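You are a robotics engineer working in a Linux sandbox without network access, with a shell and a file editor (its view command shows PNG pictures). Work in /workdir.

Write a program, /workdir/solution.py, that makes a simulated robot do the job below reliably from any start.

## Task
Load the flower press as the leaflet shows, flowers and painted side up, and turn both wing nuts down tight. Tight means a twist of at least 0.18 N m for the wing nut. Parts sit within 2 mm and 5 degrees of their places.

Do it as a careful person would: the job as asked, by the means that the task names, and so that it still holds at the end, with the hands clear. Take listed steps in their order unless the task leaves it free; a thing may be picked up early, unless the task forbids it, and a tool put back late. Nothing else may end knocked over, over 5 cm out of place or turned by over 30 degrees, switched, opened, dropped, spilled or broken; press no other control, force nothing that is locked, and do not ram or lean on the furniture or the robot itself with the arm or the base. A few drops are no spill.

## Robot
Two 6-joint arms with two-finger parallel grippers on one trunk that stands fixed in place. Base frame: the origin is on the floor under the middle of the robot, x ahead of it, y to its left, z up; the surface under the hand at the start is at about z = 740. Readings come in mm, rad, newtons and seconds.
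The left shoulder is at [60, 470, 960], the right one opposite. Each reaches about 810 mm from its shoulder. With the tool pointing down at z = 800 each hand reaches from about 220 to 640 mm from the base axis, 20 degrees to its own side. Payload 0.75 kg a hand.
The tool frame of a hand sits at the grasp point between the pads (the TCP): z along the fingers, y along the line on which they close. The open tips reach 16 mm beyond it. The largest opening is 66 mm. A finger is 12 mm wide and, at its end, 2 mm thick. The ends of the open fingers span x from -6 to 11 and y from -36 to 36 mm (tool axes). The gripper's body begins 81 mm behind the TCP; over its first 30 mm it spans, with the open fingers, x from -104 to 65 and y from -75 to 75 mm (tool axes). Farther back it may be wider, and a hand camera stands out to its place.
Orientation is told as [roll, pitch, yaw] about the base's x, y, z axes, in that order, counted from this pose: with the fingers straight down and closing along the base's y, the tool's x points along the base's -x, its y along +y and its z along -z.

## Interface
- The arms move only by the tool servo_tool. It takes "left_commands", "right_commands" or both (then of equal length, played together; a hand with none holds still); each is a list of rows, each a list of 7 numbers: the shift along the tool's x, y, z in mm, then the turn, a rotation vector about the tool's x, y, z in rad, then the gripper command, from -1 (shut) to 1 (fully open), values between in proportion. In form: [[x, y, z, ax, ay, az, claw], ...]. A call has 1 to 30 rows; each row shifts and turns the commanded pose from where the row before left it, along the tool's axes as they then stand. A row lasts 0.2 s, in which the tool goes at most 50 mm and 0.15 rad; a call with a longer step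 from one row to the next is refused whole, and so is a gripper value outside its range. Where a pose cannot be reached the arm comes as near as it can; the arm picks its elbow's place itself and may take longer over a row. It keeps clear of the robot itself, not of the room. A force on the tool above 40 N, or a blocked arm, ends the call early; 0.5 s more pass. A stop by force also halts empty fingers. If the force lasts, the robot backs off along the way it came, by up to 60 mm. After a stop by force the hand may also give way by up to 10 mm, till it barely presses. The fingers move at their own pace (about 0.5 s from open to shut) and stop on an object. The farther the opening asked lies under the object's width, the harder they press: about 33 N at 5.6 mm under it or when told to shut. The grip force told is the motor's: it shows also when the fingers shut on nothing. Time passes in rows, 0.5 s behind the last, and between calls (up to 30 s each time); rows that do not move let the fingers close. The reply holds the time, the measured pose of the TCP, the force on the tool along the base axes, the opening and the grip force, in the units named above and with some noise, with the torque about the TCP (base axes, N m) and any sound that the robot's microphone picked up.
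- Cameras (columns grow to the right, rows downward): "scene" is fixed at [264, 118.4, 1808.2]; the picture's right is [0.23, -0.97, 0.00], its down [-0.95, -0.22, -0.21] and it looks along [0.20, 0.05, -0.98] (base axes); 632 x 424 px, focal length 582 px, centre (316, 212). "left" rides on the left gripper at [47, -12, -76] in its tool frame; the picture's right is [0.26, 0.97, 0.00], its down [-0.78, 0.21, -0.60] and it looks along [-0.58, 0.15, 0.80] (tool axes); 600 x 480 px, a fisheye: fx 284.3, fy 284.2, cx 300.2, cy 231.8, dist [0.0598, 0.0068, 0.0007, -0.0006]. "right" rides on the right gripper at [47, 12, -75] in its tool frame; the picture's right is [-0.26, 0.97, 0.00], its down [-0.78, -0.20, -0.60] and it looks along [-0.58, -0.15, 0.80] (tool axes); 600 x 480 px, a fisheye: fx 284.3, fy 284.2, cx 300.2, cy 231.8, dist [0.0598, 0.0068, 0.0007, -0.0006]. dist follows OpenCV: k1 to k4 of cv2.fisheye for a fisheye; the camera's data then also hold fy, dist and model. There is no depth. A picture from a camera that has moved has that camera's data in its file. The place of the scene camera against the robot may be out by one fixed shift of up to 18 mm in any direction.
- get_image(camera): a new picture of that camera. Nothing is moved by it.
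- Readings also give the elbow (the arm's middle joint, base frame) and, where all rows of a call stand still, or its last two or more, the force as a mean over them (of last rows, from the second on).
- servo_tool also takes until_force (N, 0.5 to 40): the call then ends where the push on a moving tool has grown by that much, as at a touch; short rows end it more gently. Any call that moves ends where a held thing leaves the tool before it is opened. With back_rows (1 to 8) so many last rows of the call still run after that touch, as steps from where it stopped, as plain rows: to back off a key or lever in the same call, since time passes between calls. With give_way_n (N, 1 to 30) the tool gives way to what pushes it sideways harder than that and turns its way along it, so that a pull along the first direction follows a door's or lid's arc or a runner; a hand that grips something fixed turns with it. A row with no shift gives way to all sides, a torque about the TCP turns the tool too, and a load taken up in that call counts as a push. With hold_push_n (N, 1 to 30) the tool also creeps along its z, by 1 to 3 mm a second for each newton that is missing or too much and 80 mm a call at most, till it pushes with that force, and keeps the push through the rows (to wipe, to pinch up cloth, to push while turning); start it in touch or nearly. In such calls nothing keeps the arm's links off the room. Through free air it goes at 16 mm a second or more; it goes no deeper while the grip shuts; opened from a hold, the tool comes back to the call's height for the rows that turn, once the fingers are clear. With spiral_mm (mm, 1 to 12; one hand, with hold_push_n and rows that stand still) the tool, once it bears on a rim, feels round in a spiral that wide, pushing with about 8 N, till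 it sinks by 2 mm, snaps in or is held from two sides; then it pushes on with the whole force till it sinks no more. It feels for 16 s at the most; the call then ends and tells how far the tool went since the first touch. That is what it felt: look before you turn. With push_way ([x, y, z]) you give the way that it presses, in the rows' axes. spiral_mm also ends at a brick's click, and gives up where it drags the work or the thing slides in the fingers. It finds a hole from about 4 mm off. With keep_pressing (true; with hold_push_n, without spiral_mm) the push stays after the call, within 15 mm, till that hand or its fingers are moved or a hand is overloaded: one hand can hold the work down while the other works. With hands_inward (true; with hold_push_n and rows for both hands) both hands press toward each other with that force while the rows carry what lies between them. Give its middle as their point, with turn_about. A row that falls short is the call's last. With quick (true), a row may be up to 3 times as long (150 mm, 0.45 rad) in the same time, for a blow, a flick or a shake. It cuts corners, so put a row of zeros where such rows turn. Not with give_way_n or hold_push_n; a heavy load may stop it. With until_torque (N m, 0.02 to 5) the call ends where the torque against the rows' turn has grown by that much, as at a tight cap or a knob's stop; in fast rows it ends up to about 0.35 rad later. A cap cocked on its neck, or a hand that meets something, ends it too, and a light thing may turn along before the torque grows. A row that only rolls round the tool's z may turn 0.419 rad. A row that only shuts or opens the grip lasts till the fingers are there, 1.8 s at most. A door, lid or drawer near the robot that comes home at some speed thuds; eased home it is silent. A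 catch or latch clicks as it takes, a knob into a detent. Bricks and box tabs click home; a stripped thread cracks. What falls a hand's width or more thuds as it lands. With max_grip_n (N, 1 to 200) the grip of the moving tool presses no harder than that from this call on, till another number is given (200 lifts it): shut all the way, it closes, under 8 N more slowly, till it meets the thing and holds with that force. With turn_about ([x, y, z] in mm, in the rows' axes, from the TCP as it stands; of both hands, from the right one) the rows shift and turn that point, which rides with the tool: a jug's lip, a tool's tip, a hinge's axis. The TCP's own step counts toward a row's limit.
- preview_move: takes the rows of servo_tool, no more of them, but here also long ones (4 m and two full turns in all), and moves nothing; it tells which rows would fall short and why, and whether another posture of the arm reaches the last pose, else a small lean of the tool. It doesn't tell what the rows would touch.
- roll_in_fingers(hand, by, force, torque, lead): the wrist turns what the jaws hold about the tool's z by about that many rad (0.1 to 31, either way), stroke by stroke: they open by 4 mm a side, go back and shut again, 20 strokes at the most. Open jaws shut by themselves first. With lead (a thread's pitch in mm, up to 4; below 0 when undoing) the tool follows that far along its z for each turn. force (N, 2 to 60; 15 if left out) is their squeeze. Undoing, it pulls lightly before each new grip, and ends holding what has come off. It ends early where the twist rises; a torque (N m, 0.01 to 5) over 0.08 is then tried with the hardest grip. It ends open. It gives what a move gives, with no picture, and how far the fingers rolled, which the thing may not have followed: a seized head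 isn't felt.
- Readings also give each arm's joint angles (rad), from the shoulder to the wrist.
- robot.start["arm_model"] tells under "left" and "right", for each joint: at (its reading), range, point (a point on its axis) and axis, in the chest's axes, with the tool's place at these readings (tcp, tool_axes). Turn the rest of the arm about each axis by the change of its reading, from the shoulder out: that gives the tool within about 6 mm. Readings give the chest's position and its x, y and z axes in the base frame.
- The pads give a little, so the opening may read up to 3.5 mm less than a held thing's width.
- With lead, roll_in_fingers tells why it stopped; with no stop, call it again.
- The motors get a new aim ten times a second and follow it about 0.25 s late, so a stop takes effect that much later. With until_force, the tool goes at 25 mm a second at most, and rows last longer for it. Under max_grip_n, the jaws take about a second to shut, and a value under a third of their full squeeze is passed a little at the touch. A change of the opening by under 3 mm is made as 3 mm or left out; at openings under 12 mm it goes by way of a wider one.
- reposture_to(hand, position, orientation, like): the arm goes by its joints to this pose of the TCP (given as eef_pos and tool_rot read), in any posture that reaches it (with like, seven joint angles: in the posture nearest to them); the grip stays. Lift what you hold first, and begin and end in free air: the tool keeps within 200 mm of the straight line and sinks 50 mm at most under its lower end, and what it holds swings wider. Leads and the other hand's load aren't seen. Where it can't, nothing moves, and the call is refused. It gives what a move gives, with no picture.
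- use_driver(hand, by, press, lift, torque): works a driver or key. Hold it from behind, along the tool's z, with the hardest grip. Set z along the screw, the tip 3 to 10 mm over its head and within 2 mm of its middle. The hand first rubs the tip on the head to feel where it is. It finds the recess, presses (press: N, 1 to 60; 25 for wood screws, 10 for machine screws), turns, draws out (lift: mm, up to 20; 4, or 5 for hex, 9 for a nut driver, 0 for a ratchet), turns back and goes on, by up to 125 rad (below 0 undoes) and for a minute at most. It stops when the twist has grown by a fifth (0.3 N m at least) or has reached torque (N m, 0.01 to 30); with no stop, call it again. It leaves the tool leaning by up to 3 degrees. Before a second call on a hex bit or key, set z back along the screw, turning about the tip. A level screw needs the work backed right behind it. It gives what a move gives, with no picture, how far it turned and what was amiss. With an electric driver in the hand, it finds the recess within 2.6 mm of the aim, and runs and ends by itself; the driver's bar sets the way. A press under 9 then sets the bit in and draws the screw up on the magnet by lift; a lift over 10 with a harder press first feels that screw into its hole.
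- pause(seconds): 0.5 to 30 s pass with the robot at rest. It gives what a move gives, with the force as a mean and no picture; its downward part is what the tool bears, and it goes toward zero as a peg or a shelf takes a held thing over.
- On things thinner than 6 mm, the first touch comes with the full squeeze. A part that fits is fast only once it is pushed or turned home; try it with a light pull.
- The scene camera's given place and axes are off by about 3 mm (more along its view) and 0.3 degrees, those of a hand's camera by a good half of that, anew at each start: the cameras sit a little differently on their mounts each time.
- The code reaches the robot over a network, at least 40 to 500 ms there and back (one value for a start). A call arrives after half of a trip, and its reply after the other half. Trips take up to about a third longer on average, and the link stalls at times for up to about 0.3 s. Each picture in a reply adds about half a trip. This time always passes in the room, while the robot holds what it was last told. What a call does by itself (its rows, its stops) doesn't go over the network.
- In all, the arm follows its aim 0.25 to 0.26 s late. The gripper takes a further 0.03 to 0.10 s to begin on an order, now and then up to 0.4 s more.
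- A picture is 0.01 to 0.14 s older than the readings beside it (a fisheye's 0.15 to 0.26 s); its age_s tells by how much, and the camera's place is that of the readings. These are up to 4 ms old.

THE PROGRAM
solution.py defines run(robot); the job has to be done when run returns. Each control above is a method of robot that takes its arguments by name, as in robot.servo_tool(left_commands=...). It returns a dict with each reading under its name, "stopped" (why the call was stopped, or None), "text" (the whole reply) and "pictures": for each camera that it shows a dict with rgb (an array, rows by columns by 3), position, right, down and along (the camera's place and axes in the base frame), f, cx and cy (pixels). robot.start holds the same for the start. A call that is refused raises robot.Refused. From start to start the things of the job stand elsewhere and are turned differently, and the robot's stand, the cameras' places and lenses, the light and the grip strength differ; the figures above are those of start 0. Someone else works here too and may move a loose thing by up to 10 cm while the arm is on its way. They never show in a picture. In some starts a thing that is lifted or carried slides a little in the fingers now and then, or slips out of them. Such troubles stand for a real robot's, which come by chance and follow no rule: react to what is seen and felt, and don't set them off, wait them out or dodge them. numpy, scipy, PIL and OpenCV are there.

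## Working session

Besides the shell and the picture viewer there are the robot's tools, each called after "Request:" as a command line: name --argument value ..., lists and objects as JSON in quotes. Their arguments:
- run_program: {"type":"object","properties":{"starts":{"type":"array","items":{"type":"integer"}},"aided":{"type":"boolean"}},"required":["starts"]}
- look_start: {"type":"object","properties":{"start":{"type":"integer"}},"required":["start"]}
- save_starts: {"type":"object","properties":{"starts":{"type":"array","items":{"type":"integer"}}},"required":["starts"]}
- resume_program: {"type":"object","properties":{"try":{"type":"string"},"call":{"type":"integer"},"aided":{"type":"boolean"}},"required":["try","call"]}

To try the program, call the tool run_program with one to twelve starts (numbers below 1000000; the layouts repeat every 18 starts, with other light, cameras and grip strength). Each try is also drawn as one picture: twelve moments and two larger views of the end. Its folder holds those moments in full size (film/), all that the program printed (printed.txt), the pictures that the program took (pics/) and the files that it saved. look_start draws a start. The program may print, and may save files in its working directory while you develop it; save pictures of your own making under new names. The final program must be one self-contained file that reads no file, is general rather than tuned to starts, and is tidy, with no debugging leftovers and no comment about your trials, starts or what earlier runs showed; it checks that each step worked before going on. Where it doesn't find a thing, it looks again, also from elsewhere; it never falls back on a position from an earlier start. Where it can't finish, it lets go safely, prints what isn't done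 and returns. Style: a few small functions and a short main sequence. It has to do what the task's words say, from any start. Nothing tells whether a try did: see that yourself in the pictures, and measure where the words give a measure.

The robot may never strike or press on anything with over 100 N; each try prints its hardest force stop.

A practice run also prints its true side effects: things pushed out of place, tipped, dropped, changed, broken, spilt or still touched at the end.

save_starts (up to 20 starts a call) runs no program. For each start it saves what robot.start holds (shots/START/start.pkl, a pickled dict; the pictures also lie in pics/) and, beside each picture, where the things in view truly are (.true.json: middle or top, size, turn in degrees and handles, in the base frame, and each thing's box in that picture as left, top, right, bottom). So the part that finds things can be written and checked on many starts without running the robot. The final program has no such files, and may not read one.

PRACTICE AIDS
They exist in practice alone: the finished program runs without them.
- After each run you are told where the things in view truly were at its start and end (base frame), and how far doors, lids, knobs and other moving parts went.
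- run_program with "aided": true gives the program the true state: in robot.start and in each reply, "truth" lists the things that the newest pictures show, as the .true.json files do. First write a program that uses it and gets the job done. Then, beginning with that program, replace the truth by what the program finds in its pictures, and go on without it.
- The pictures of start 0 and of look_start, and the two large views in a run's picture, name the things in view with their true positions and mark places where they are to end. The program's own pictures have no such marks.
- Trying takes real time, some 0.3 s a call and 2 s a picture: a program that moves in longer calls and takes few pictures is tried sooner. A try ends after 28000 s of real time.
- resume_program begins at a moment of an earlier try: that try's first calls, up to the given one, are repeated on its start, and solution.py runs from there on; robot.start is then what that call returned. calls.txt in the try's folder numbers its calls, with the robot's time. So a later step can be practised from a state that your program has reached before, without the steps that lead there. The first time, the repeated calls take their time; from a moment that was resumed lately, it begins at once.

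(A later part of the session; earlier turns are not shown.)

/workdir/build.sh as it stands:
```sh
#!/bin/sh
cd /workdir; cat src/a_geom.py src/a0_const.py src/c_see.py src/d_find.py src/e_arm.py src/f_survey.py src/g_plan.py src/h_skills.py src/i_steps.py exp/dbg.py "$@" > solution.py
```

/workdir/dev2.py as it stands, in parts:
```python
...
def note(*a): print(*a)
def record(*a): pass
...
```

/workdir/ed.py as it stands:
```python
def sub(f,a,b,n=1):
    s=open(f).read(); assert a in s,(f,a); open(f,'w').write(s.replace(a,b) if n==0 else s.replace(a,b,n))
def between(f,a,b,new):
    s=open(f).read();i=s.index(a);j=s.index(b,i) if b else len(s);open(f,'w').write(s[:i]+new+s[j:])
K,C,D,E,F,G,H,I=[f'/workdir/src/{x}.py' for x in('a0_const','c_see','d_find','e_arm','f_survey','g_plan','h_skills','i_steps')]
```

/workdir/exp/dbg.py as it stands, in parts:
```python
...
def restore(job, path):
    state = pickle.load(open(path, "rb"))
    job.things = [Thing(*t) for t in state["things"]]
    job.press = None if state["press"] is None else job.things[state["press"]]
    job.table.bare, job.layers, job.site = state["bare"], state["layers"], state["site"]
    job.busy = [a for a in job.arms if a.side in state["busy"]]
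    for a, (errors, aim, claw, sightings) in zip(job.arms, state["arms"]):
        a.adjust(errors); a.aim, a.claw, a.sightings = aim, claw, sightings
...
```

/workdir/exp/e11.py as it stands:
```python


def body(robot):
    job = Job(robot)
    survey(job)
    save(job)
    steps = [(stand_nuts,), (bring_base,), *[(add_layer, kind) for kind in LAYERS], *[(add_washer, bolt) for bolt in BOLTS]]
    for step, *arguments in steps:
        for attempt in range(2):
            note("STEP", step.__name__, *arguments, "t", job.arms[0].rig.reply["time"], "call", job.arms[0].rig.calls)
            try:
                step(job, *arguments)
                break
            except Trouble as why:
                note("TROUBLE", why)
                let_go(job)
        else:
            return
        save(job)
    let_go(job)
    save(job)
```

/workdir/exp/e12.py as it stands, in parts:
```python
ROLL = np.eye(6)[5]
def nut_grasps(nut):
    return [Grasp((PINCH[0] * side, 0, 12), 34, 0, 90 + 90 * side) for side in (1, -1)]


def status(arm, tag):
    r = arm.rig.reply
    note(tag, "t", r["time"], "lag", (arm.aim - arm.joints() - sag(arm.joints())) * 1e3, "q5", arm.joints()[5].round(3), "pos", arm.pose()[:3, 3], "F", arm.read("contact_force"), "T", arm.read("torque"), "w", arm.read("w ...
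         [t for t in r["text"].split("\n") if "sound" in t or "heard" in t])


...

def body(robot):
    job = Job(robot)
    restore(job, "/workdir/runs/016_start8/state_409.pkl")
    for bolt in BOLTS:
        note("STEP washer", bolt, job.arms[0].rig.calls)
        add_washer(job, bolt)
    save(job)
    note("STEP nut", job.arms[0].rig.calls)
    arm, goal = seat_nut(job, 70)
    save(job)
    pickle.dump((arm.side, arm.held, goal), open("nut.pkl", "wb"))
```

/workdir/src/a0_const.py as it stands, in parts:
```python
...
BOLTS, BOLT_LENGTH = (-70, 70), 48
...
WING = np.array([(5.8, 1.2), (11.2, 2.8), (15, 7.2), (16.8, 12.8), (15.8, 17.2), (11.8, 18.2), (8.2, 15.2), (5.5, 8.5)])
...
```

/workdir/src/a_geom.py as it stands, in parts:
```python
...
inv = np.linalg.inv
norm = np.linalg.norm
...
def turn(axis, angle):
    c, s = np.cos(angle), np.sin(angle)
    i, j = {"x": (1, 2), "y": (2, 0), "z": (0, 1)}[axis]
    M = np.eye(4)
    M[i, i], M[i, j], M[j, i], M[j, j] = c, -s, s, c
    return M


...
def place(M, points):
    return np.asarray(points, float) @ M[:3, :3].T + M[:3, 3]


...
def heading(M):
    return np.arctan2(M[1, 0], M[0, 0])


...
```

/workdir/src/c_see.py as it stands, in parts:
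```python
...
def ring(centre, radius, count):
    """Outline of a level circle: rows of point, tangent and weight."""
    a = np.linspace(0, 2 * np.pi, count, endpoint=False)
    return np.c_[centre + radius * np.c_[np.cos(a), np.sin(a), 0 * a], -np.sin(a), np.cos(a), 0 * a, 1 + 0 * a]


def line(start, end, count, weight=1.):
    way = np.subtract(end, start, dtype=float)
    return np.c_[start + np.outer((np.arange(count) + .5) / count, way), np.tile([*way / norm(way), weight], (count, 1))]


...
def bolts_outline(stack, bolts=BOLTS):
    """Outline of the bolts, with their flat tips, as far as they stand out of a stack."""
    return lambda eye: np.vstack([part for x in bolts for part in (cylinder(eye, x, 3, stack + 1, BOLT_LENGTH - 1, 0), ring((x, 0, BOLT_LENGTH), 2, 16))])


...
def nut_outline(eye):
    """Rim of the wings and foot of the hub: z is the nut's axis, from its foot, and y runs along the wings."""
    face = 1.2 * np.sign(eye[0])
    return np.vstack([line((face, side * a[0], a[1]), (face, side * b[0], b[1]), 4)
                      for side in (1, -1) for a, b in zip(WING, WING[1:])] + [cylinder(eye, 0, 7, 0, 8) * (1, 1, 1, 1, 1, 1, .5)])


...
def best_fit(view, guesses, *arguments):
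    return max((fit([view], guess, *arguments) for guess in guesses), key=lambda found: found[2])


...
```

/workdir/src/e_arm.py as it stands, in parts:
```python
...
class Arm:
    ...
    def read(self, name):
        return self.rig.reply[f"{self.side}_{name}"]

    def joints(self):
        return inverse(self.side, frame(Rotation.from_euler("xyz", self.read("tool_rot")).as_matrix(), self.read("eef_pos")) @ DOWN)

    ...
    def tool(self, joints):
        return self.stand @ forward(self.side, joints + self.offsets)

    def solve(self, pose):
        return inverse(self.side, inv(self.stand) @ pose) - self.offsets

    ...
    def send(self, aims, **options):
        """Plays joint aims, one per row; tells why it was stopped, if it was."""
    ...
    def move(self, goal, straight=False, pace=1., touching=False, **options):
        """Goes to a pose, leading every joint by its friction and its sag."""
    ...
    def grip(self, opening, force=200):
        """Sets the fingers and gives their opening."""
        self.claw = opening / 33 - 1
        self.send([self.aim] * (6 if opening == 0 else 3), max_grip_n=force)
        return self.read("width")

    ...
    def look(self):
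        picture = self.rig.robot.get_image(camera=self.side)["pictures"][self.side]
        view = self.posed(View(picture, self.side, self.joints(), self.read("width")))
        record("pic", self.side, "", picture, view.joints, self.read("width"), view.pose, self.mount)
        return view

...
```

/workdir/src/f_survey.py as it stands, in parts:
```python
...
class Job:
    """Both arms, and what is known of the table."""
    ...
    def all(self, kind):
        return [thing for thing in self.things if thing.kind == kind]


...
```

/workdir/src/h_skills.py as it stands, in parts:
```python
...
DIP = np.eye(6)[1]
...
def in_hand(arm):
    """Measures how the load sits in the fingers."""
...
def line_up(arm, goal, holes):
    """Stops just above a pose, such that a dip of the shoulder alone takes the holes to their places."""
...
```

View /workdir/pics/m.png

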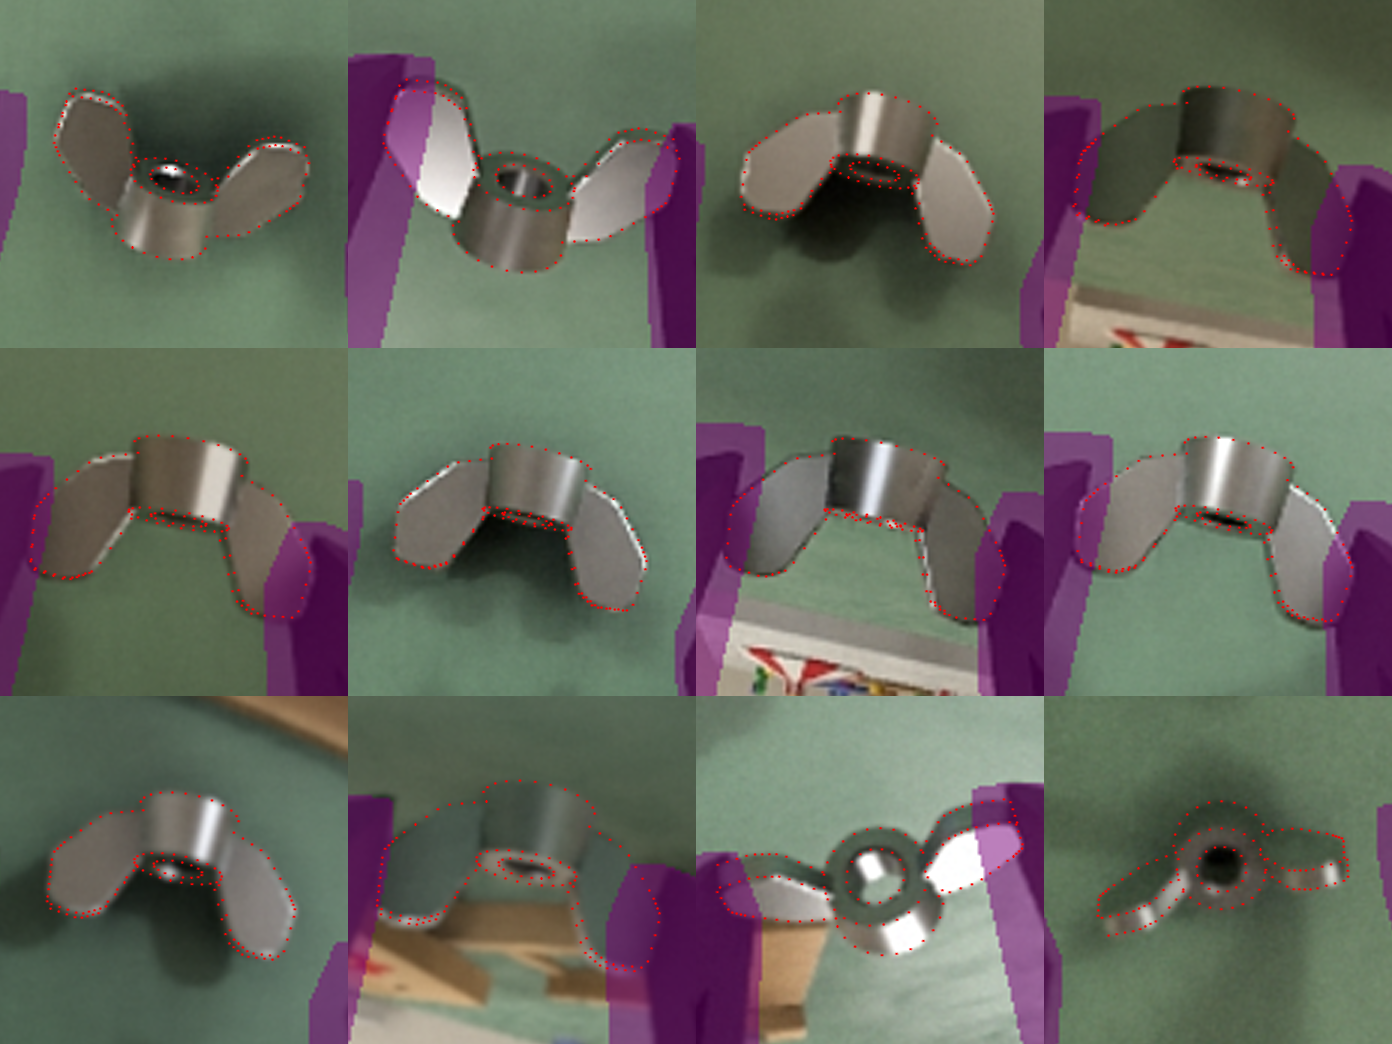

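```bash
cd /workdir && python - <<'E'
from ed import *
between(K,'WING =','RESTING =','WING = np.array([(5.7, 1.4), (11.3, 3.4), (17, 10.3), (16.3, 17.2), (11.6, 17.8), (8.9, 16.3), (5.3, 8.6)])\n')
between(C,'def nut_outline','OUTLINES =','''def nut_outline(eye):
    """Rims of the hub and of the wings: z is the nut's axis, from its foot, and y runs along the wings."""
    parts, face = [], 1.4 * np.sign(eye[0])
    for z, radius, faces in ((0, 7, eye[2] < 0), (8.3, 6, eye[2] > 8.3)):
        rim = ring((0, 0, z), radius, 24)
        parts += [rim, ring((0, 0, z), 3.4, 16)] if faces else [rim[rim[:, :2] @ eye[:2] > 0]]
    for side in (1, -1):
        for (y, z), (y2, z2) in zip(WING, WING[1:]):
            shows = (z2 - z) * (side * eye[1] - y) > (y2 - y) * (eye[2] - z)
            parts += [line((x, side * y, z), (x, side * y2, z2), 5, .5 if shows else 1) for x in (face, -face)[:1 + shows]]
    return np.vstack(parts)


''')
between(C,'def cylinder','def bolts_outline','''def bolt_outline(eye, x, low):
    """The flanks of a bolt, the far rim of its chamfer and its flat tip."""
    away = np.array([x - eye[0], -eye[1], 0])
    sine = min(3 / norm(away), 1)
    away /= norm(away)
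    flanks = [(x, 0, 0) + 3 * (side * np.sqrt(1 - sine ** 2) * np.cross((0, 0, 1), away) - sine * away) for side in (1, -1)]
    rim = ring((x, 0, BOLT_LENGTH - 1), 3, 20)
    return np.vstack([line(p + (0, 0, low + 2.5), p + (0, 0, BOLT_LENGTH - 1.5), int((BOLT_LENGTH - low) / 1.5)) for p in flanks]
                     + [rim[(rim[:, :3] - (x, 0, 0)) @ away > -3 * sine], ring((x, 0, BOLT_LENGTH), 2, 16)])


''')
between(C,'def bolts_outline','def press_outline','''def bolts_outline(stack, bolts=BOLTS):
    return lambda eye: np.vstack([bolt_outline(eye, x, stack) for x in bolts])


''')
E
python - <<'E'
s=open('/workdir/exp/e12.py').read()
open('/workdir/exp/nutlib.py','w').write(s[:s.index('def body')]+'''
def roll(arm, by, step=.4, **options):
    count = int(abs(by) / step) + 1
    return arm.send([arm.aim + by * (k + 1) / count * ROLL for k in range(count)], **options)


def see_nut(arm, guess, tag=""):
    view = arm.look()
    pose, _, m = best_fit(view, [guess @ turn("z", a) for a in (0, .15, -.15)], nut_outline, (1.5, 1.5, 1.5, .05, .05, .2), (5, 3, 2, 2))
    record("fit", "nut", pose)
    note("nut", tag, pose[:3, 3], "in tool", (inv(arm.pose()) @ pose)[:3, 3], "tilt", pose[:2, 2], "yaw", round(heading(pose), 2), round(m, 2))
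    truth = [(t["name"], t["centre"], t["yaw"], t.get("tilt")) for t in arm.rig.reply.get("truth", []) if "nut" in t["name"] or "base" in t["name"]]
    note("   ", truth)
    return pose

''')
open('/workdir/exp/e13.py','w').write('''

def body(robot):
    job = Job(robot)
    restore(job, "/workdir/runs/017_start8/state_103.pkl")
    side, held, goal = pickle.load(open("/workdir/runs/017_start8/nut.pkl", "rb"))
    arm = job.arms[side == "right"]
    arm.load, arm.held, arm.grasp = job.all("nut")[0], held, nut_grasps(None)[0]
    in_hand(arm)
    line_up(arm, goal @ inv(arm.held), place(arm.held, [(0, 0, 0)]))
    q = arm.joints()
    q[1] = arm.solve(goal @ inv(arm.held))[1] + .015
    arm.move(arm.tool(q), pace=.04, touching=True)
    status(arm, "dipped")
    note("goal", goal[:3, 3], "nut", (arm.pose() @ arm.held)[:3, 3])
    see_nut(arm, arm.pose() @ arm.held)
    arm.send([arm.aim + .02 * DIP] * 3)
    status(arm, "pressed")
    for k in range(4):
        roll(arm, np.pi / 4, .15)
        status(arm, "rolled")
        note(arm.rig.reply["text"][-400:] if k == 0 else "")
    pose = see_nut(arm, arm.pose() @ arm.held)
    arm.send([arm.aim - .035 * DIP] * 3)
    status(arm, "eased")
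    for k in range(3):
        arm.grip(48, 200)
        status(arm, "opened")
        roll(arm, -np.pi)
        status(arm, "back")
        pose = see_nut(arm, pose)
        arm.grip(0, 25)
        status(arm, "shut")
        roll(arm, np.pi, .3)
        status(arm, "rolled")
        pose = see_nut(arm, pose)
''')
E
./build.sh exp/nutlib.py exp/e13.py
```

```text
(no output)
```

Request:
resume_program --try "017_start8" --call 512 --aided true

```text
start 8: the program ran to its end; ended at 989 s after 33 calls; force stops 0; side effects: press nut2 is still touched; picture: runs/018_start8/film.png
truly, at the start (base frame, mm): press base middle [551.0, -50.0, 771.0], turned -19.0 degrees; cardboard pad middle [539.0, 163.0, 756.0], turned -17.0 degrees; daisy blotter middle [506.0, -292.0, 755.0], turned -14.0 degrees; cardboard pad middle [488.0, -375.0, 756.0], turned -15.0 degrees; violet blotter middle [621.0, 405.0, 755.0], turned -17.0 degrees; cardboard pad middle [566.0, 244.0, 756.0], turned -18.0 degrees; fern blotter middle [524.0, -209.0, 755.0], turned -13.0 degrees; cardboard pad middle [594.0, 324.0, 756.0], turned -20.0 degrees; painted board middle [557.0, -536.0, 746.0], turned -90.0 degrees; washer middle [370.0, 47.0, 755.0], turned -114.0 degrees; washer middle [396.0, -44.0, 755.0], turned -99.0 degrees; wing nut middle [352.0, 212.0, 747.0], turned 122.0 degrees; wing nut middle [299.0, 102.0, 747.0], turned 69.0 degrees; drying rest middle [497.0, -333.0, 747.0], turned -102.0 degrees; washer rest middle [379.0, 67.0, 747.0], turned -114.0 degrees; washer rest middle [393.0, -65.0, 747.0], turned -99.0 degrees
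truly, at the end (base frame, mm): press base middle [275.0, -1.0, 771.0], turned 85.0 degrees; cardboard pad middle [274.0, 0.0, 777.0], turned -95.0 degrees; daisy blotter middle [274.0, 0.0, 760.0], turned 85.0 degrees; cardboard pad middle [275.0, -1.0, 770.0], turned 85.0 degrees; violet blotter middle [275.0, 0.0, 766.0], turned -95.0 degrees; cardboard pad middle [274.0, 0.0, 763.0], turned -95.0 degrees; fern blotter middle [275.0, -1.0, 773.0], turned 84.0 degrees; cardboard pad middle [275.0, 0.0, 756.0], turned -95.0 degrees; painted board middle [274.0, -1.0, 785.0], turned 85.0 degrees; washer middle [281.0, 69.0, 791.0], turned 176.0 degrees; washer middle [268.0, -71.0, 792.0], turned -4.0 degrees; wing nut middle [340.0, 208.0, 749.0], turned 136.0 degrees; wing nut middle [269.0, -70.0, 806.0], turned 66.0 degrees; washer rest middle [393.0, -65.0, 747.0], turned -99.0 degrees; washer rest middle [379.0, 67.0, 747.0], turned -114.0 degrees; drying rest middle [497.0, -333.0, 747.0], turned -103.0 degrees
```

```bash
cd /workdir && cut -c1-240 runs/018_start8/notes.txt; cat runs/018_start8/calls.txt | tail -33 | tr '\n' ';'
```

```text
in hand nut [-0.15  0.03 -0.   -1.68  8.23 -1.71] 0.7 32.7 [ 0.7  -0.18 22.81]
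lined up 4 [-0.18  0.2 ] [4.18]
dipped t 951.0 lag [-0.84  7.56 -0.44 -1.36 -1.48 -2.15] q5 -1.559 pos [265.74 -70.01 821.61] F [-1.8, -3.3, -0.8] T [0.25, -0.14, -0.02] w 32.7 []
goal [268.13 -68.83 803.32] nut [266.45 -70.2  798.8 ]
nut  [266.65 -70.56 799.45] in tool [ 1.05  0.03 22.16] tilt [0.02 0.01] yaw -0.49 0.8
    [('press base', [271.0, -1.0, 771.0], 88.0, 0), ('wing nut', [340.0, 208.0, 749.0], 136.0, 0), ('wing nut', [269.0, -71.0, 808.0], 62.0, 0)]
pressed t 952.4 lag [-0.93 26.48  0.73 -1.38 -3.59 -2.22] q5 -1.559 pos [265.64 -70.11 821.42] F [-4.2, -9.3, 6.7] T [0.3, -0.11, -0.04] w 32.7 []
rolled t 954.1 lag [-0.1  26.24  0.77 -3.18 -1.    6.86] q5 -0.782 pos [265.93 -69.7  821.31] F [-0.6, -4.7, 7.3] T [0.09, 0.18, 0.01] w 32.7 []
.017, -0.016, 1.882]
right_contact_force: [-0.6, -4.7, 7.3]
right_torque: [0.09, 0.18, 0.01]
right_width: 32.7
right_grip_force: 23.0
right_joint angles: [1.1, 0.524, 0.0, 1.641, -0.003, 0.955, -0.78]
right_elbow: [152.1, -289.9, 1190.1]
right joints allow a turn about the tool's z of: [3.84, -2.269]
chest position: [0.0, -0.0, 959.9]
chest axes: [[1.0, 0.0, 0.0], [0.0, 1.0, 0.0], [0.0, 0.0, 1.0]]
rolled t 956.0 lag [ 0.06 25.68  1.4  -0.33 -0.39  4.91] q5 0.005 pos [266.54 -69.71 821.21] F [0.4, -0.7, 8.1] T [-0.11, 0.19, 0.05] w 32.7 []

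rolled t 957.8 lag [ 1.11 25.65  0.62  0.34 -0.28  4.14] q5 0.791 pos [266.93 -70.21 821.01] F [-1.5, -6.2, 7.6] T [0.24, -0.01, 0.03] w 32.7 []

rolled t 959.6 lag [ 0.92 25.53  0.02  2.   -0.9   8.33] q5 1.572 pos [266.93 -70.62 820.82] F [-0.4, -2.7, 9.8] T [-0.03, -0.1, 0.13] w 32.7 []

nut  [265.88 -70.26 798.49] in tool [ 1.17 -0.16 22.32] tilt [0. 0.] yaw 2.67 0.63
    [('press base', [271.0, -1.0, 771.0], 88.0, 0), ('wing nut', [340.0, 208.0, 749.0], 136.0, 0), ('wing nut', [269.0, -71.0, 807.0], -118.0, 0)]
eased t 961.1 lag [ 0.89 -9.11  0.57  0.99 -4.9  -1.14] q5 1.582 pos [266.53 -71.01 821.13] F [3.8, 4.5, -3.4] T [-0.17, 0.0, 0.05] w 32.7 []
opened t 962.5 lag [ 1.06 -8.78 -3.3  -1.39  0.66 -1.65] q5 1.582 pos [266.12 -71.11 820.33] F [1.9, 1.5, -4.6] T [0.22, -0.18, 0.03] w 47.7 []
back t 964.8 lag [ 1.44 -7.9  -3.3  -3.81 -2.25 -3.51] q5 -1.557 pos [265.71 -71.4  820.74] F [-0.1, -0.3, -4.3] T [0.08, -0.06, -0.03] w 47.7 []
nut  [265.86 -70.68 797.93] in tool [-0.2  -0.8  22.81] tilt [0.01 0.01] yaw 2.67 0.77
    [('press base', [271.0, -1.0, 771.0], 88.0, 0), ('wing nut', [340.0, 208.0, 749.0], 136.0, 0), ('wing nut', [269.0, -71.0, 807.0], -118.0, 0)]
shut t 967.4 lag [ 0.83 -7.69 -2.05  2.28 -1.71 -2.5 ] q5 -1.558 pos [266.63 -71.21 821.13] F [1.9, 2.7, 0.3] T [-0.12, 0.11, 0.0] w 32.7 []
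rolled t 970.2 lag [ 0.34 -7.67 -0.03 -3.   -3.67 13.54] q5 1.567 pos [265.83 -70.4  821.62] F [-1.2, 0.0, -0.6] T [0.0, -0.17, 0.09] w 32.7 []
nut  [266.1  -70.89 798.69] in tool [-0.48 -0.25 22.93] tilt [0.01 0.01] yaw 2.66 0.71
    [('press base', [272.0, -2.0, 772.0], 88.0, 0), ('wing nut', [340.0, 208.0, 749.0], 136.0, 0), ('wing nut', [269.0, -71.0, 807.0], 63.0, 0)]
opened t 971.7 lag [ 0.22 -6.31 -1.31 -0.17 -1.77 -1.16] q5 1.582 pos [266.23 -70.51 821.91] F [1.6, 2.3, -3.4] T [-0.11, 0.13, -0.01] w 47.7 []
back t 973.9 lag [ -0.4   -5.9   -0.85   1.3   -4.73 -12.18] q5 -1.549 pos [266.03 -70.81 822.22] F [-1.5, -3.0, -3.0] T [0.09, -0.08, 0.06] w 47.7 []
nut  [266.84 -71.48 798.28] in tool [ 0.96  0.14 23.94] tilt [0.01 0.  ] yaw 2.72 0.72
    [('press base', [272.0, -2.0, 771.0], 88.0, 0), ('wing nut', [340.0, 208.0, 749.0], 136.0, 0), ('wing nut', [269.0, -72.0, 806.0], 62.0, 0)]
shut t 976.7 lag [-0.24 -6.28  0.67 -1.39 -4.77 -1.52] q5 -1.559 pos [265.93 -70.2  822.41] F [1.3, 2.3, 0.1] T [-0.23, 0.19, 0.01] w 32.7 []
rolled t 979.5 lag [ 0.11 -5.24 -0.42 -2.92 -3.69 10.27] q5 1.57 pos [265.83 -70.2  822.61] F [0.4, 1.2, -0.8] T [-0.02, 0.06, 0.05] w 32.7 []
nut  [267.75 -71.39 797.87] in tool [-2.27 -0.14 24.74] tilt [-0.03  0.01] yaw 2.69 0.3
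    [('press base', [273.0, -1.0, 771.0], 85.0, 0), ('wing nut', [340.0, 208.0, 749.0], 136.0, 0), ('wing nut', [268.0, -70.0, 807.0], -117.0, 0)]
opened t 981.0 lag [-1.11 -4.42 -1.13  1.07 -3.86 -2.16] q5 1.583 pos [265.84 -70.4  822.81] F [1.3, 0.1, -4.3] T [0.26, -0.15, 0.06] w 47.7 []
back t 983.4 lag [ 0.31 -3.78 -0.67  0.08  0.13 -6.79] q5 -1.554 pos [266.73 -69.7  823.19] F [3.3, 5.5, -1.9] T [-0.07, 0.07, -0.07] w 47.7 []
nut  [268.2  -71.46 797.21] in tool [ 2.09  0.95 25.97] tilt [-0.06  0.02] yaw 2.83 0.34
    [('press base', [274.0, -1.0, 771.0], 85.0, 0), ('wing nut', [340.0, 208.0, 749.0], 136.0, 0), ('wing nut', [268.0, -71.0, 806.0], -117.0, 0)]
shut t 986.0 lag [-0.17 -3.05 -1.2   1.16 -0.08 -2.86] q5 -1.558 pos [266.64 -69.8  823.39] F [0.7, 0.9, 0.0] T [0.09, -0.14, 0.05] w 32.7 []
rolled t 988.8 lag [-0.81 -3.78  0.55 -1.76 -3.07 11.71] q5 1.569 pos [265.94 -69.5  823.49] F [-1.5, -2.0, 0.1] T [0.27, -0.25, 0.12] w 32.7 []
nut  [266.12 -69.86 797.1 ] in tool [-0.32 -0.3  26.39] tilt [-0.    0.01] yaw 2.73 0.66
    [('press base', [275.0, -1.0, 771.0], 85.0, 0), ('wing nut', [340.0, 208.0, 749.0], 136.0, 0), ('wing nut', [269.0, -70.0, 806.0], 66.0, 0)]
513 939.5 s get_image;514 941.2 s servo_tool;515 942.8 s servo_tool;516 944.4 s servo_tool;517 946.0 s servo_tool;518 947.6 s servo_tool;519 951.0 s servo_tool;520 951.1 s get_image;521 952.4 s servo_tool;522 954.1 s servo_tool;523 956.0 s servo_tool;524 957.8 s servo_tool;525 959.6 s servo_tool;526 959.7 s get_image;527 961.1 s servo_tool;528 962.5 s servo_tool;529 964.8 s servo_tool;530 964.9 s get_image;531 967.4 s servo_tool;532 970.2 s servo_tool;533 970.3 s get_image;534 971.7 s servo_tool;535 973.9 s servo_tool;536 974.0 s get_image;537 976.7 s servo_tool;538 979.5 s servo_tool;539 979.5 s get_image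;540 981.0 s servo_tool;541 983.4 s servo_tool;542 983.5 s get_image;543 986.0 s servo_tool;544 988.8 s servo_tool;545 988.9 s get_image;
```

```bash
cd /workdir && ls && cat build.sh && wc -l src/* exp/nutlib.py exp/e13.py exp/e11.py exp/dbg.py
```

```text
a1.py
a10.py
a11.py
a12.py
a13.py
a14.py
a15.py
a16.py
a17.py
a18.py
a19.py
a2.py
a20.py
a21.py
a22.py
a23.py
a24.py
a25.py
a26.py
a27.py
a28.py
a29.py
a3.py
a30.py
a31.py
a32.py
a33.py
a4.py
a40.py
a41.py
a42.py
a43.py
a44.py
a45.py
a46.py
a47.py
a48.py
a49.py
a5.py
a50.py
a51.py
a52.py
a6.py
a7.py
a8.py
a9.py
build.sh
cal.pkl
cal2.pkl
dev.py
dev2.py
ed.py
exp
mont.py
o1
o2
pics
runs
shots
show.py
sight.pkl
sight_015_1.pkl
sight_015_13.pkl
solution.py
src
start0
surv1.pkl
surv2.pkl
tab.py
vis0.py
#!/bin/sh
cd /workdir; cat src/a_geom.py src/a0_const.py src/c_see.py src/d_find.py src/e_arm.py src/f_survey.py src/g_plan.py src/h_skills.py src/i_steps.py exp/dbg.py "$@" > solution.py
   19 src/a0_const.py
   69 src/a_geom.py
  169 src/c_see.py
  118 src/d_find.py
  174 src/e_arm.py
  145 src/f_survey.py
  143 src/g_plan.py
  147 src/h_skills.py
   80 src/i_steps.py
   44 exp/nutlib.py
   36 exp/e13.py
   21 exp/e11.py
   37 exp/dbg.py
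 1202 total
```

```bash
cd /workdir && cat src/a_geom.py src/a0_const.py src/e_arm.py
```

```text
import cv2
import numpy as np
from scipy.spatial.transform import Rotation

inv = np.linalg.inv
norm = np.linalg.norm


def frame(R=np.eye(3), p=(0, 0, 0)):
    M = np.eye(4)
    M[:3, :3], M[:3, 3] = R, p
    return M


def shift(x=0, y=0, z=0):
    return frame(p=(x, y, z))


def turn(axis, angle):
    c, s = np.cos(angle), np.sin(angle)
    i, j = {"x": (1, 2), "y": (2, 0), "z": (0, 1)}[axis]
    M = np.eye(4)
    M[i, i], M[i, j], M[j, i], M[j, j] = c, -s, s, c
    return M


def twist(v):
    return frame(cv2.Rodrigues(np.array(v[3:], float))[0], v[:3])


def untwist(M):
    R = M[:3, :3]
    sine = np.array([R[2, 1] - R[1, 2], R[0, 2] - R[2, 0], R[1, 0] - R[0, 1]]) / 2
    return np.concatenate([M[:3, 3], sine * np.arctan2(norm(sine), (np.trace(R) - 1) / 2) / (norm(sine) + 1e-18)])


def place(M, points):
    return np.asarray(points, float) @ M[:3, :3].T + M[:3, 3]


def flat(x, y, z, yaw):
    return shift(x, y, z) @ turn("z", yaw)


def heading(M):
    return np.arctan2(M[1, 0], M[0, 0])


DOWN = turn("y", np.pi)
SHOULDER = {"left": np.array([60., 470, 960]), "right": np.array([60., -470, 960])}
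UPPER, BEND, FORE, HAND = 305.82, 0.19547, 300., 199.75


def forward(side, q):
    """Pose of the TCP for the six joint angles."""
    return (shift(*SHOULDER[side]) @ turn("z", q[0]) @ turn("y", q[1] + BEND) @ shift(z=UPPER)
            @ turn("y", q[2] - BEND) @ shift(z=FORE) @ turn("z", q[3]) @ turn("y", q[4])
            @ turn("z", q[5]) @ shift(z=HAND))


def inverse(side, M):
    """Joint angles for a pose of the TCP; a pose out of reach gives a straight elbow."""
    w = M[:3, 3] - HAND * M[:3, 2] - SHOULDER[side]
    elbow = np.arccos(np.clip((w @ w - UPPER ** 2 - FORE ** 2) / (2 * UPPER * FORE), -1, 1))
    waist = np.arctan2(w[1], w[0])
    lean = np.arctan2(norm(w[:2]), w[2]) - np.arctan2(FORE * np.sin(elbow), UPPER + FORE * np.cos(elbow))
    W = (turn("z", waist) @ turn("y", lean + elbow)).T @ M
    return np.array([waist, lean - BEND, elbow + BEND, np.arctan2(W[1, 2], W[0, 2]),
                     np.arccos(np.clip(W[2, 2], -1, 1)), np.arctan2(W[2, 1], -W[2, 0])])
TABLE = 740.
BOLTS, BOLT_LENGTH = (-70, 70), 48
LOOSE = (20, 20, 20, .2, .2, .2)
THICKNESS = {"pad": 4, "daisy": 3, "violet": 3, "fern": 3, "board": 12, "base": 14}
MOUNT = {side: frame(Rotation.from_euler("xyz", (-36.65, 0, 90 + 14.83 * s), degrees=True).as_matrix(), (47.1, 12.55 * s, -75.75))
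         for side, s in (("left", -1), ("right", 1))}
FINGER = np.array([(7., 0, 16), (-2, 0, 16), (7, 4, 15), (-17, 0, -54), (20, 0, -60), (30, 28, -59), (-36, 41, -81)])
METAL = (.25, .19)
LEVEL = (5, 5, .3, .01, .01, .01)
WING = np.array([(5.7, 1.4), (11.3, 3.4), (17, 10.3), (16.3, 17.2), (11.6, 17.8), (8.9, 16.3), (5.3, 8.6)])
RESTING = {"pad": TABLE + 18, "daisy": TABLE + 17, "violet": TABLE + 17, "fern": TABLE + 17, "base": TABLE + 14}
BAND = np.array([3, 18, 6, 3.2, 4.5, 3.9]) * 1e-3
SOFTNESS = np.array([0, 1, .36, 1.12, .49, 1])
ERRORS = np.array([.02, .015, .015, .04, .03, .05] + [1.5] * 3 + [.004] * 3 + [2.5] * 3 + [.012] * 2)
TRUNK, CLEAR, CELL = 201., 850., 2.5
SHELL = np.array([(x * a, y * b, z) for x, y, z in ((14, 62, -60), (25, 25, -162)) for a in (1, -1) for b in (1, -1)] + [(-94, 0, -149), (56, 0, -80)])
PINCH = np.array([2.5, 0, 11])
LAYERS = ("pad", "daisy", "pad", "violet", "pad", "fern", "pad", "board")
FORCE = {"pad": 10, "daisy": 8, "violet": 8, "fern": 8, "board": 25, "base": 200, "washer": 15, "nut": 25}


# ---------------------------------------------------------------- the arms

class Trouble(Exception):
    """A step did not work."""


def sag(q):
    """How far each soft joint's aim has to lead it to bear the arm's weight."""
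    def energy(q):
        return 9.4 * forward("left", q)[2, 2] + 13.3 * np.cos(q[1] + q[2]) + 18.3 * np.cos(q[1] + BEND)
    return SOFTNESS * [energy(q + 1e-3 * e) - energy(q) for e in np.eye(6)]


class Rig:
    """The robot and its newest readings."""

    def __init__(self, robot):
        self.robot, self.reply = robot, robot.start

    def call(self, control, **arguments):
        self.reply = getattr(self.robot, control)(**arguments)
        return self.reply["stopped"]


class Arm:
    """One arm, steered by its joints. Poses are true ones: the readings plus the offsets found by calibrate."""

    def __init__(self, rig, side):
        self.rig, self.side, self.sign = rig, side, 1 if side == "left" else -1
        self.sightings, self.claw = [], 1.
        self.load = self.grasp = self.held = None
        self.band = BAND
        self.adjust(0 * ERRORS)
        self.aim = self.joints() + sag(self.joints())

    def read(self, name):
        return self.rig.reply[f"{self.side}_{name}"]

    def joints(self):
        return inverse(self.side, frame(Rotation.from_euler("xyz", self.read("tool_rot")).as_matrix(), self.read("eef_pos")) @ DOWN)

    def adjust(self, errors):
        """Sets the errors of the joints' zeros, of the camera's mount and of the arm's own mount."""
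        self.errors = errors
        self.offsets, camera, stand = np.split(errors * ERRORS, [6, 12])
        self.mount = MOUNT[self.side] @ twist(camera)
        self.stand = shift(*SHOULDER[self.side]) @ twist([*stand, 0]) @ shift(*-SHOULDER[self.side])

    def tool(self, joints):
        return self.stand @ forward(self.side, joints + self.offsets)

    def solve(self, pose):
        return inverse(self.side, inv(self.stand) @ pose) - self.offsets

    def pose(self):
        return self.tool(self.joints())

    def reaches(self, pose, elbow=.33):
        """Whether a pose lies within the joints' ranges and clear of the robot's body."""
        q = self.solve(pose)
        x, _, z = place(forward(self.side, q), SHELL).T
        return (q[1] < 1.19 and q[2] > BEND + elbow and abs(q[3]) < 2.8 and .2 < q[4] < 2.1 and abs(q[5]) < 2.9
                and np.min(x + .5 * np.maximum(z - 806, 0)) > TRUNK)

    def send(self, aims, **options):
        """Plays joint aims, one per row; tells why it was stopped, if it was."""
        poses = [forward(self.side, q) for q in [self.aim, *aims]]
        rows = [[*untwist(inv(a) @ b).tolist(), self.claw] for a, b in zip(poses, poses[1:])]
        for first in range(0, len(rows), 30):
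            stopped = self.rig.call("servo_tool", **{self.side + "_commands": rows[first:first + 30]}, **options)
            if stopped or "out of reach" in self.rig.reply["text"]:
                note("stopped", self.side, stopped, [t for t in self.rig.reply["text"].split("\n") if "out of reach" in t])
                self.aim = self.joints()
                return stopped or "out of reach"
        self.aim = aims[-1]

    def move(self, goal, straight=False, pace=1., touching=False, **options):
        """Goes to a pose, leading every joint by its friction and its sag."""
        start, end = self.joints(), self.solve(goal)
        here = self.pose()
        spin = untwist(inv(here) @ goal) * (0, 0, 0, 1, 1, 1)

        def between(t):
            if straight:
                return self.solve(shift(*t * (goal - here)[:3, 3]) @ here @ twist(t * spin))
            return start + t * (end - start)

        poses = [forward(self.side, between(t)) for t in np.linspace(0, 1, 9)]
        steps = np.array([untwist(inv(a) @ b) for a, b in zip(poses, poses[1:])])
        count = int(8 * max(norm(steps[:, :3], axis=1).max() / 32, norm(steps[:, 3:], axis=1).max() / .1) / pace) + 1
        way = [between(t) for t in np.linspace(0, 1, count + 1)]
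        senses = np.clip(np.diff(way, axis=0) * count / .003, -1, 1)
        leads = [self.band * sense + sag(q) for sense, q in zip(senses, way[1:])]
        aims = [start + leads[0]] + [q + lead for q, lead in zip(way[1:], leads)]
        first = int(np.abs(aims[0] - self.aim).max() / .045) + 1
        aims = [self.aim + (aims[0] - self.aim) * k / first for k in range(1, first)] + aims
        stopped = self.send(aims + [aims[-1]] * 2 + [end + sag(end)], **options)
        if not stopped and not touching:
            error = np.clip(self.joints() - end, -.03, .03)
            self.aim = self.aim + .3 * error
            self.band = np.clip(self.band - .25 * error * np.trunc(senses[-1]), .5 * BAND, 2 * BAND)
        record("move", self.side, start, end, self.joints(), self.band, touching, self.read("contact_force"))
        return stopped

    def settle(self, goal, within=1.5, **options):
        """Goes to a pose and corrects until the tool is within so many mm of it."""
        for _ in range(5):
            stopped = self.move(goal, **options)
            if stopped or norm(untwist(inv(goal) @ self.pose()) * (1, 1, 1, 60, 60, 60)) < within:
                return stopped

    def grip(self, opening, force=200):
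        """Sets the fingers and gives their opening."""
        self.claw = opening / 33 - 1
        self.send([self.aim] * (6 if opening == 0 else 3), max_grip_n=force)
        return self.read("width")

    def holds(self):
        return self.load and -4 < self.read("width") - self.grasp.width < 2

    def look(self):
        picture = self.rig.robot.get_image(camera=self.side)["pictures"][self.side]
        view = self.posed(View(picture, self.side, self.joints(), self.read("width")))
        record("pic", self.side, "", picture, view.joints, self.read("width"), view.pose, self.mount)
        return view

    def posed(self, view):
        view.pose = self.tool(view.joints) @ self.mount
        return view

    def remember(self, view, plate):
        """Keeps the sight of a level plate for calibrate."""
        if plate.kind in RESTING:
            sight = inv(view.pose) @ plate.pose
            floor = [.15 + norm(sight[:3, 3]) / 1500] * 3 + [.001] * 3
            spread = inv(plate.information + np.diag(1 / np.square(LOOSE))) + np.diag(np.square(floor))
            self.sightings.append((plate.kind, view.joints, sight, np.linalg.cholesky(inv(spread)).T))


def calibrate(arms):
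    """Finds the arms' errors with which all sights of the level plates agree."""
    plates, sights, n = [], [], len(ERRORS)
    for number, arm in enumerate(arms):
        for kind, q, sight, weight in arm.sightings:
            M = arm.tool(q) @ arm.mount @ sight
            same = [i for i, (k, x, y, _) in enumerate(plates) if k == kind and norm(M[:2, 3] - (x, y)) < 40]
            if not same:
                plates.append((kind, *M[:2, 3], heading(M)))
            owner = same[0] if same else len(plates) - 1
            columns = np.r_[n * number + np.arange(n), n * len(arms) + 3 * owner + np.arange(3)]
            sights.append((columns, (arm, plates[owner], q, sight, weight)))

    def miss(x, arm, plate, q, sight, weight):
        arm.adjust(x[:n])
        seen = arm.tool(q) @ arm.mount @ sight
        px, py, yaw = plate[1:] + x[n:] * (30, 30, .2)
        yaw += np.pi * np.round((heading(seen) - yaw) / np.pi)
        return weight @ untwist(inv(seen) @ flat(px, py, RESTING[plate[0]], yaw))

    x = np.concatenate([arm.errors for arm in arms] + [np.zeros(3 * len(plates))])
    for tolerance in (100, 30, 10, 5, 3, 3, 3):
        normal, pull = np.eye(len(x)), x.copy()
        for columns, sight in sights:
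            r = miss(x[columns], *sight)
            slopes = np.stack([miss(x[columns] + 1e-4 * e, *sight) - r for e in np.eye(n + 3)], 1) / 1e-4
            trust = 1 / (1 + r @ r / tolerance ** 2)
            normal[np.ix_(columns, columns)] += trust * slopes.T @ slopes
            pull[columns] += trust * slopes.T @ r
        x -= np.linalg.solve(normal, pull)
    note("calibrated", len(sights), len(plates), x[:n * len(arms)].round(1), np.percentile([norm(miss(x[c], *s)) for c, s in sights], [50, 80, 100]))
    for number, arm in enumerate(arms):
        arm.adjust(x[n * number:n * number + n])
```

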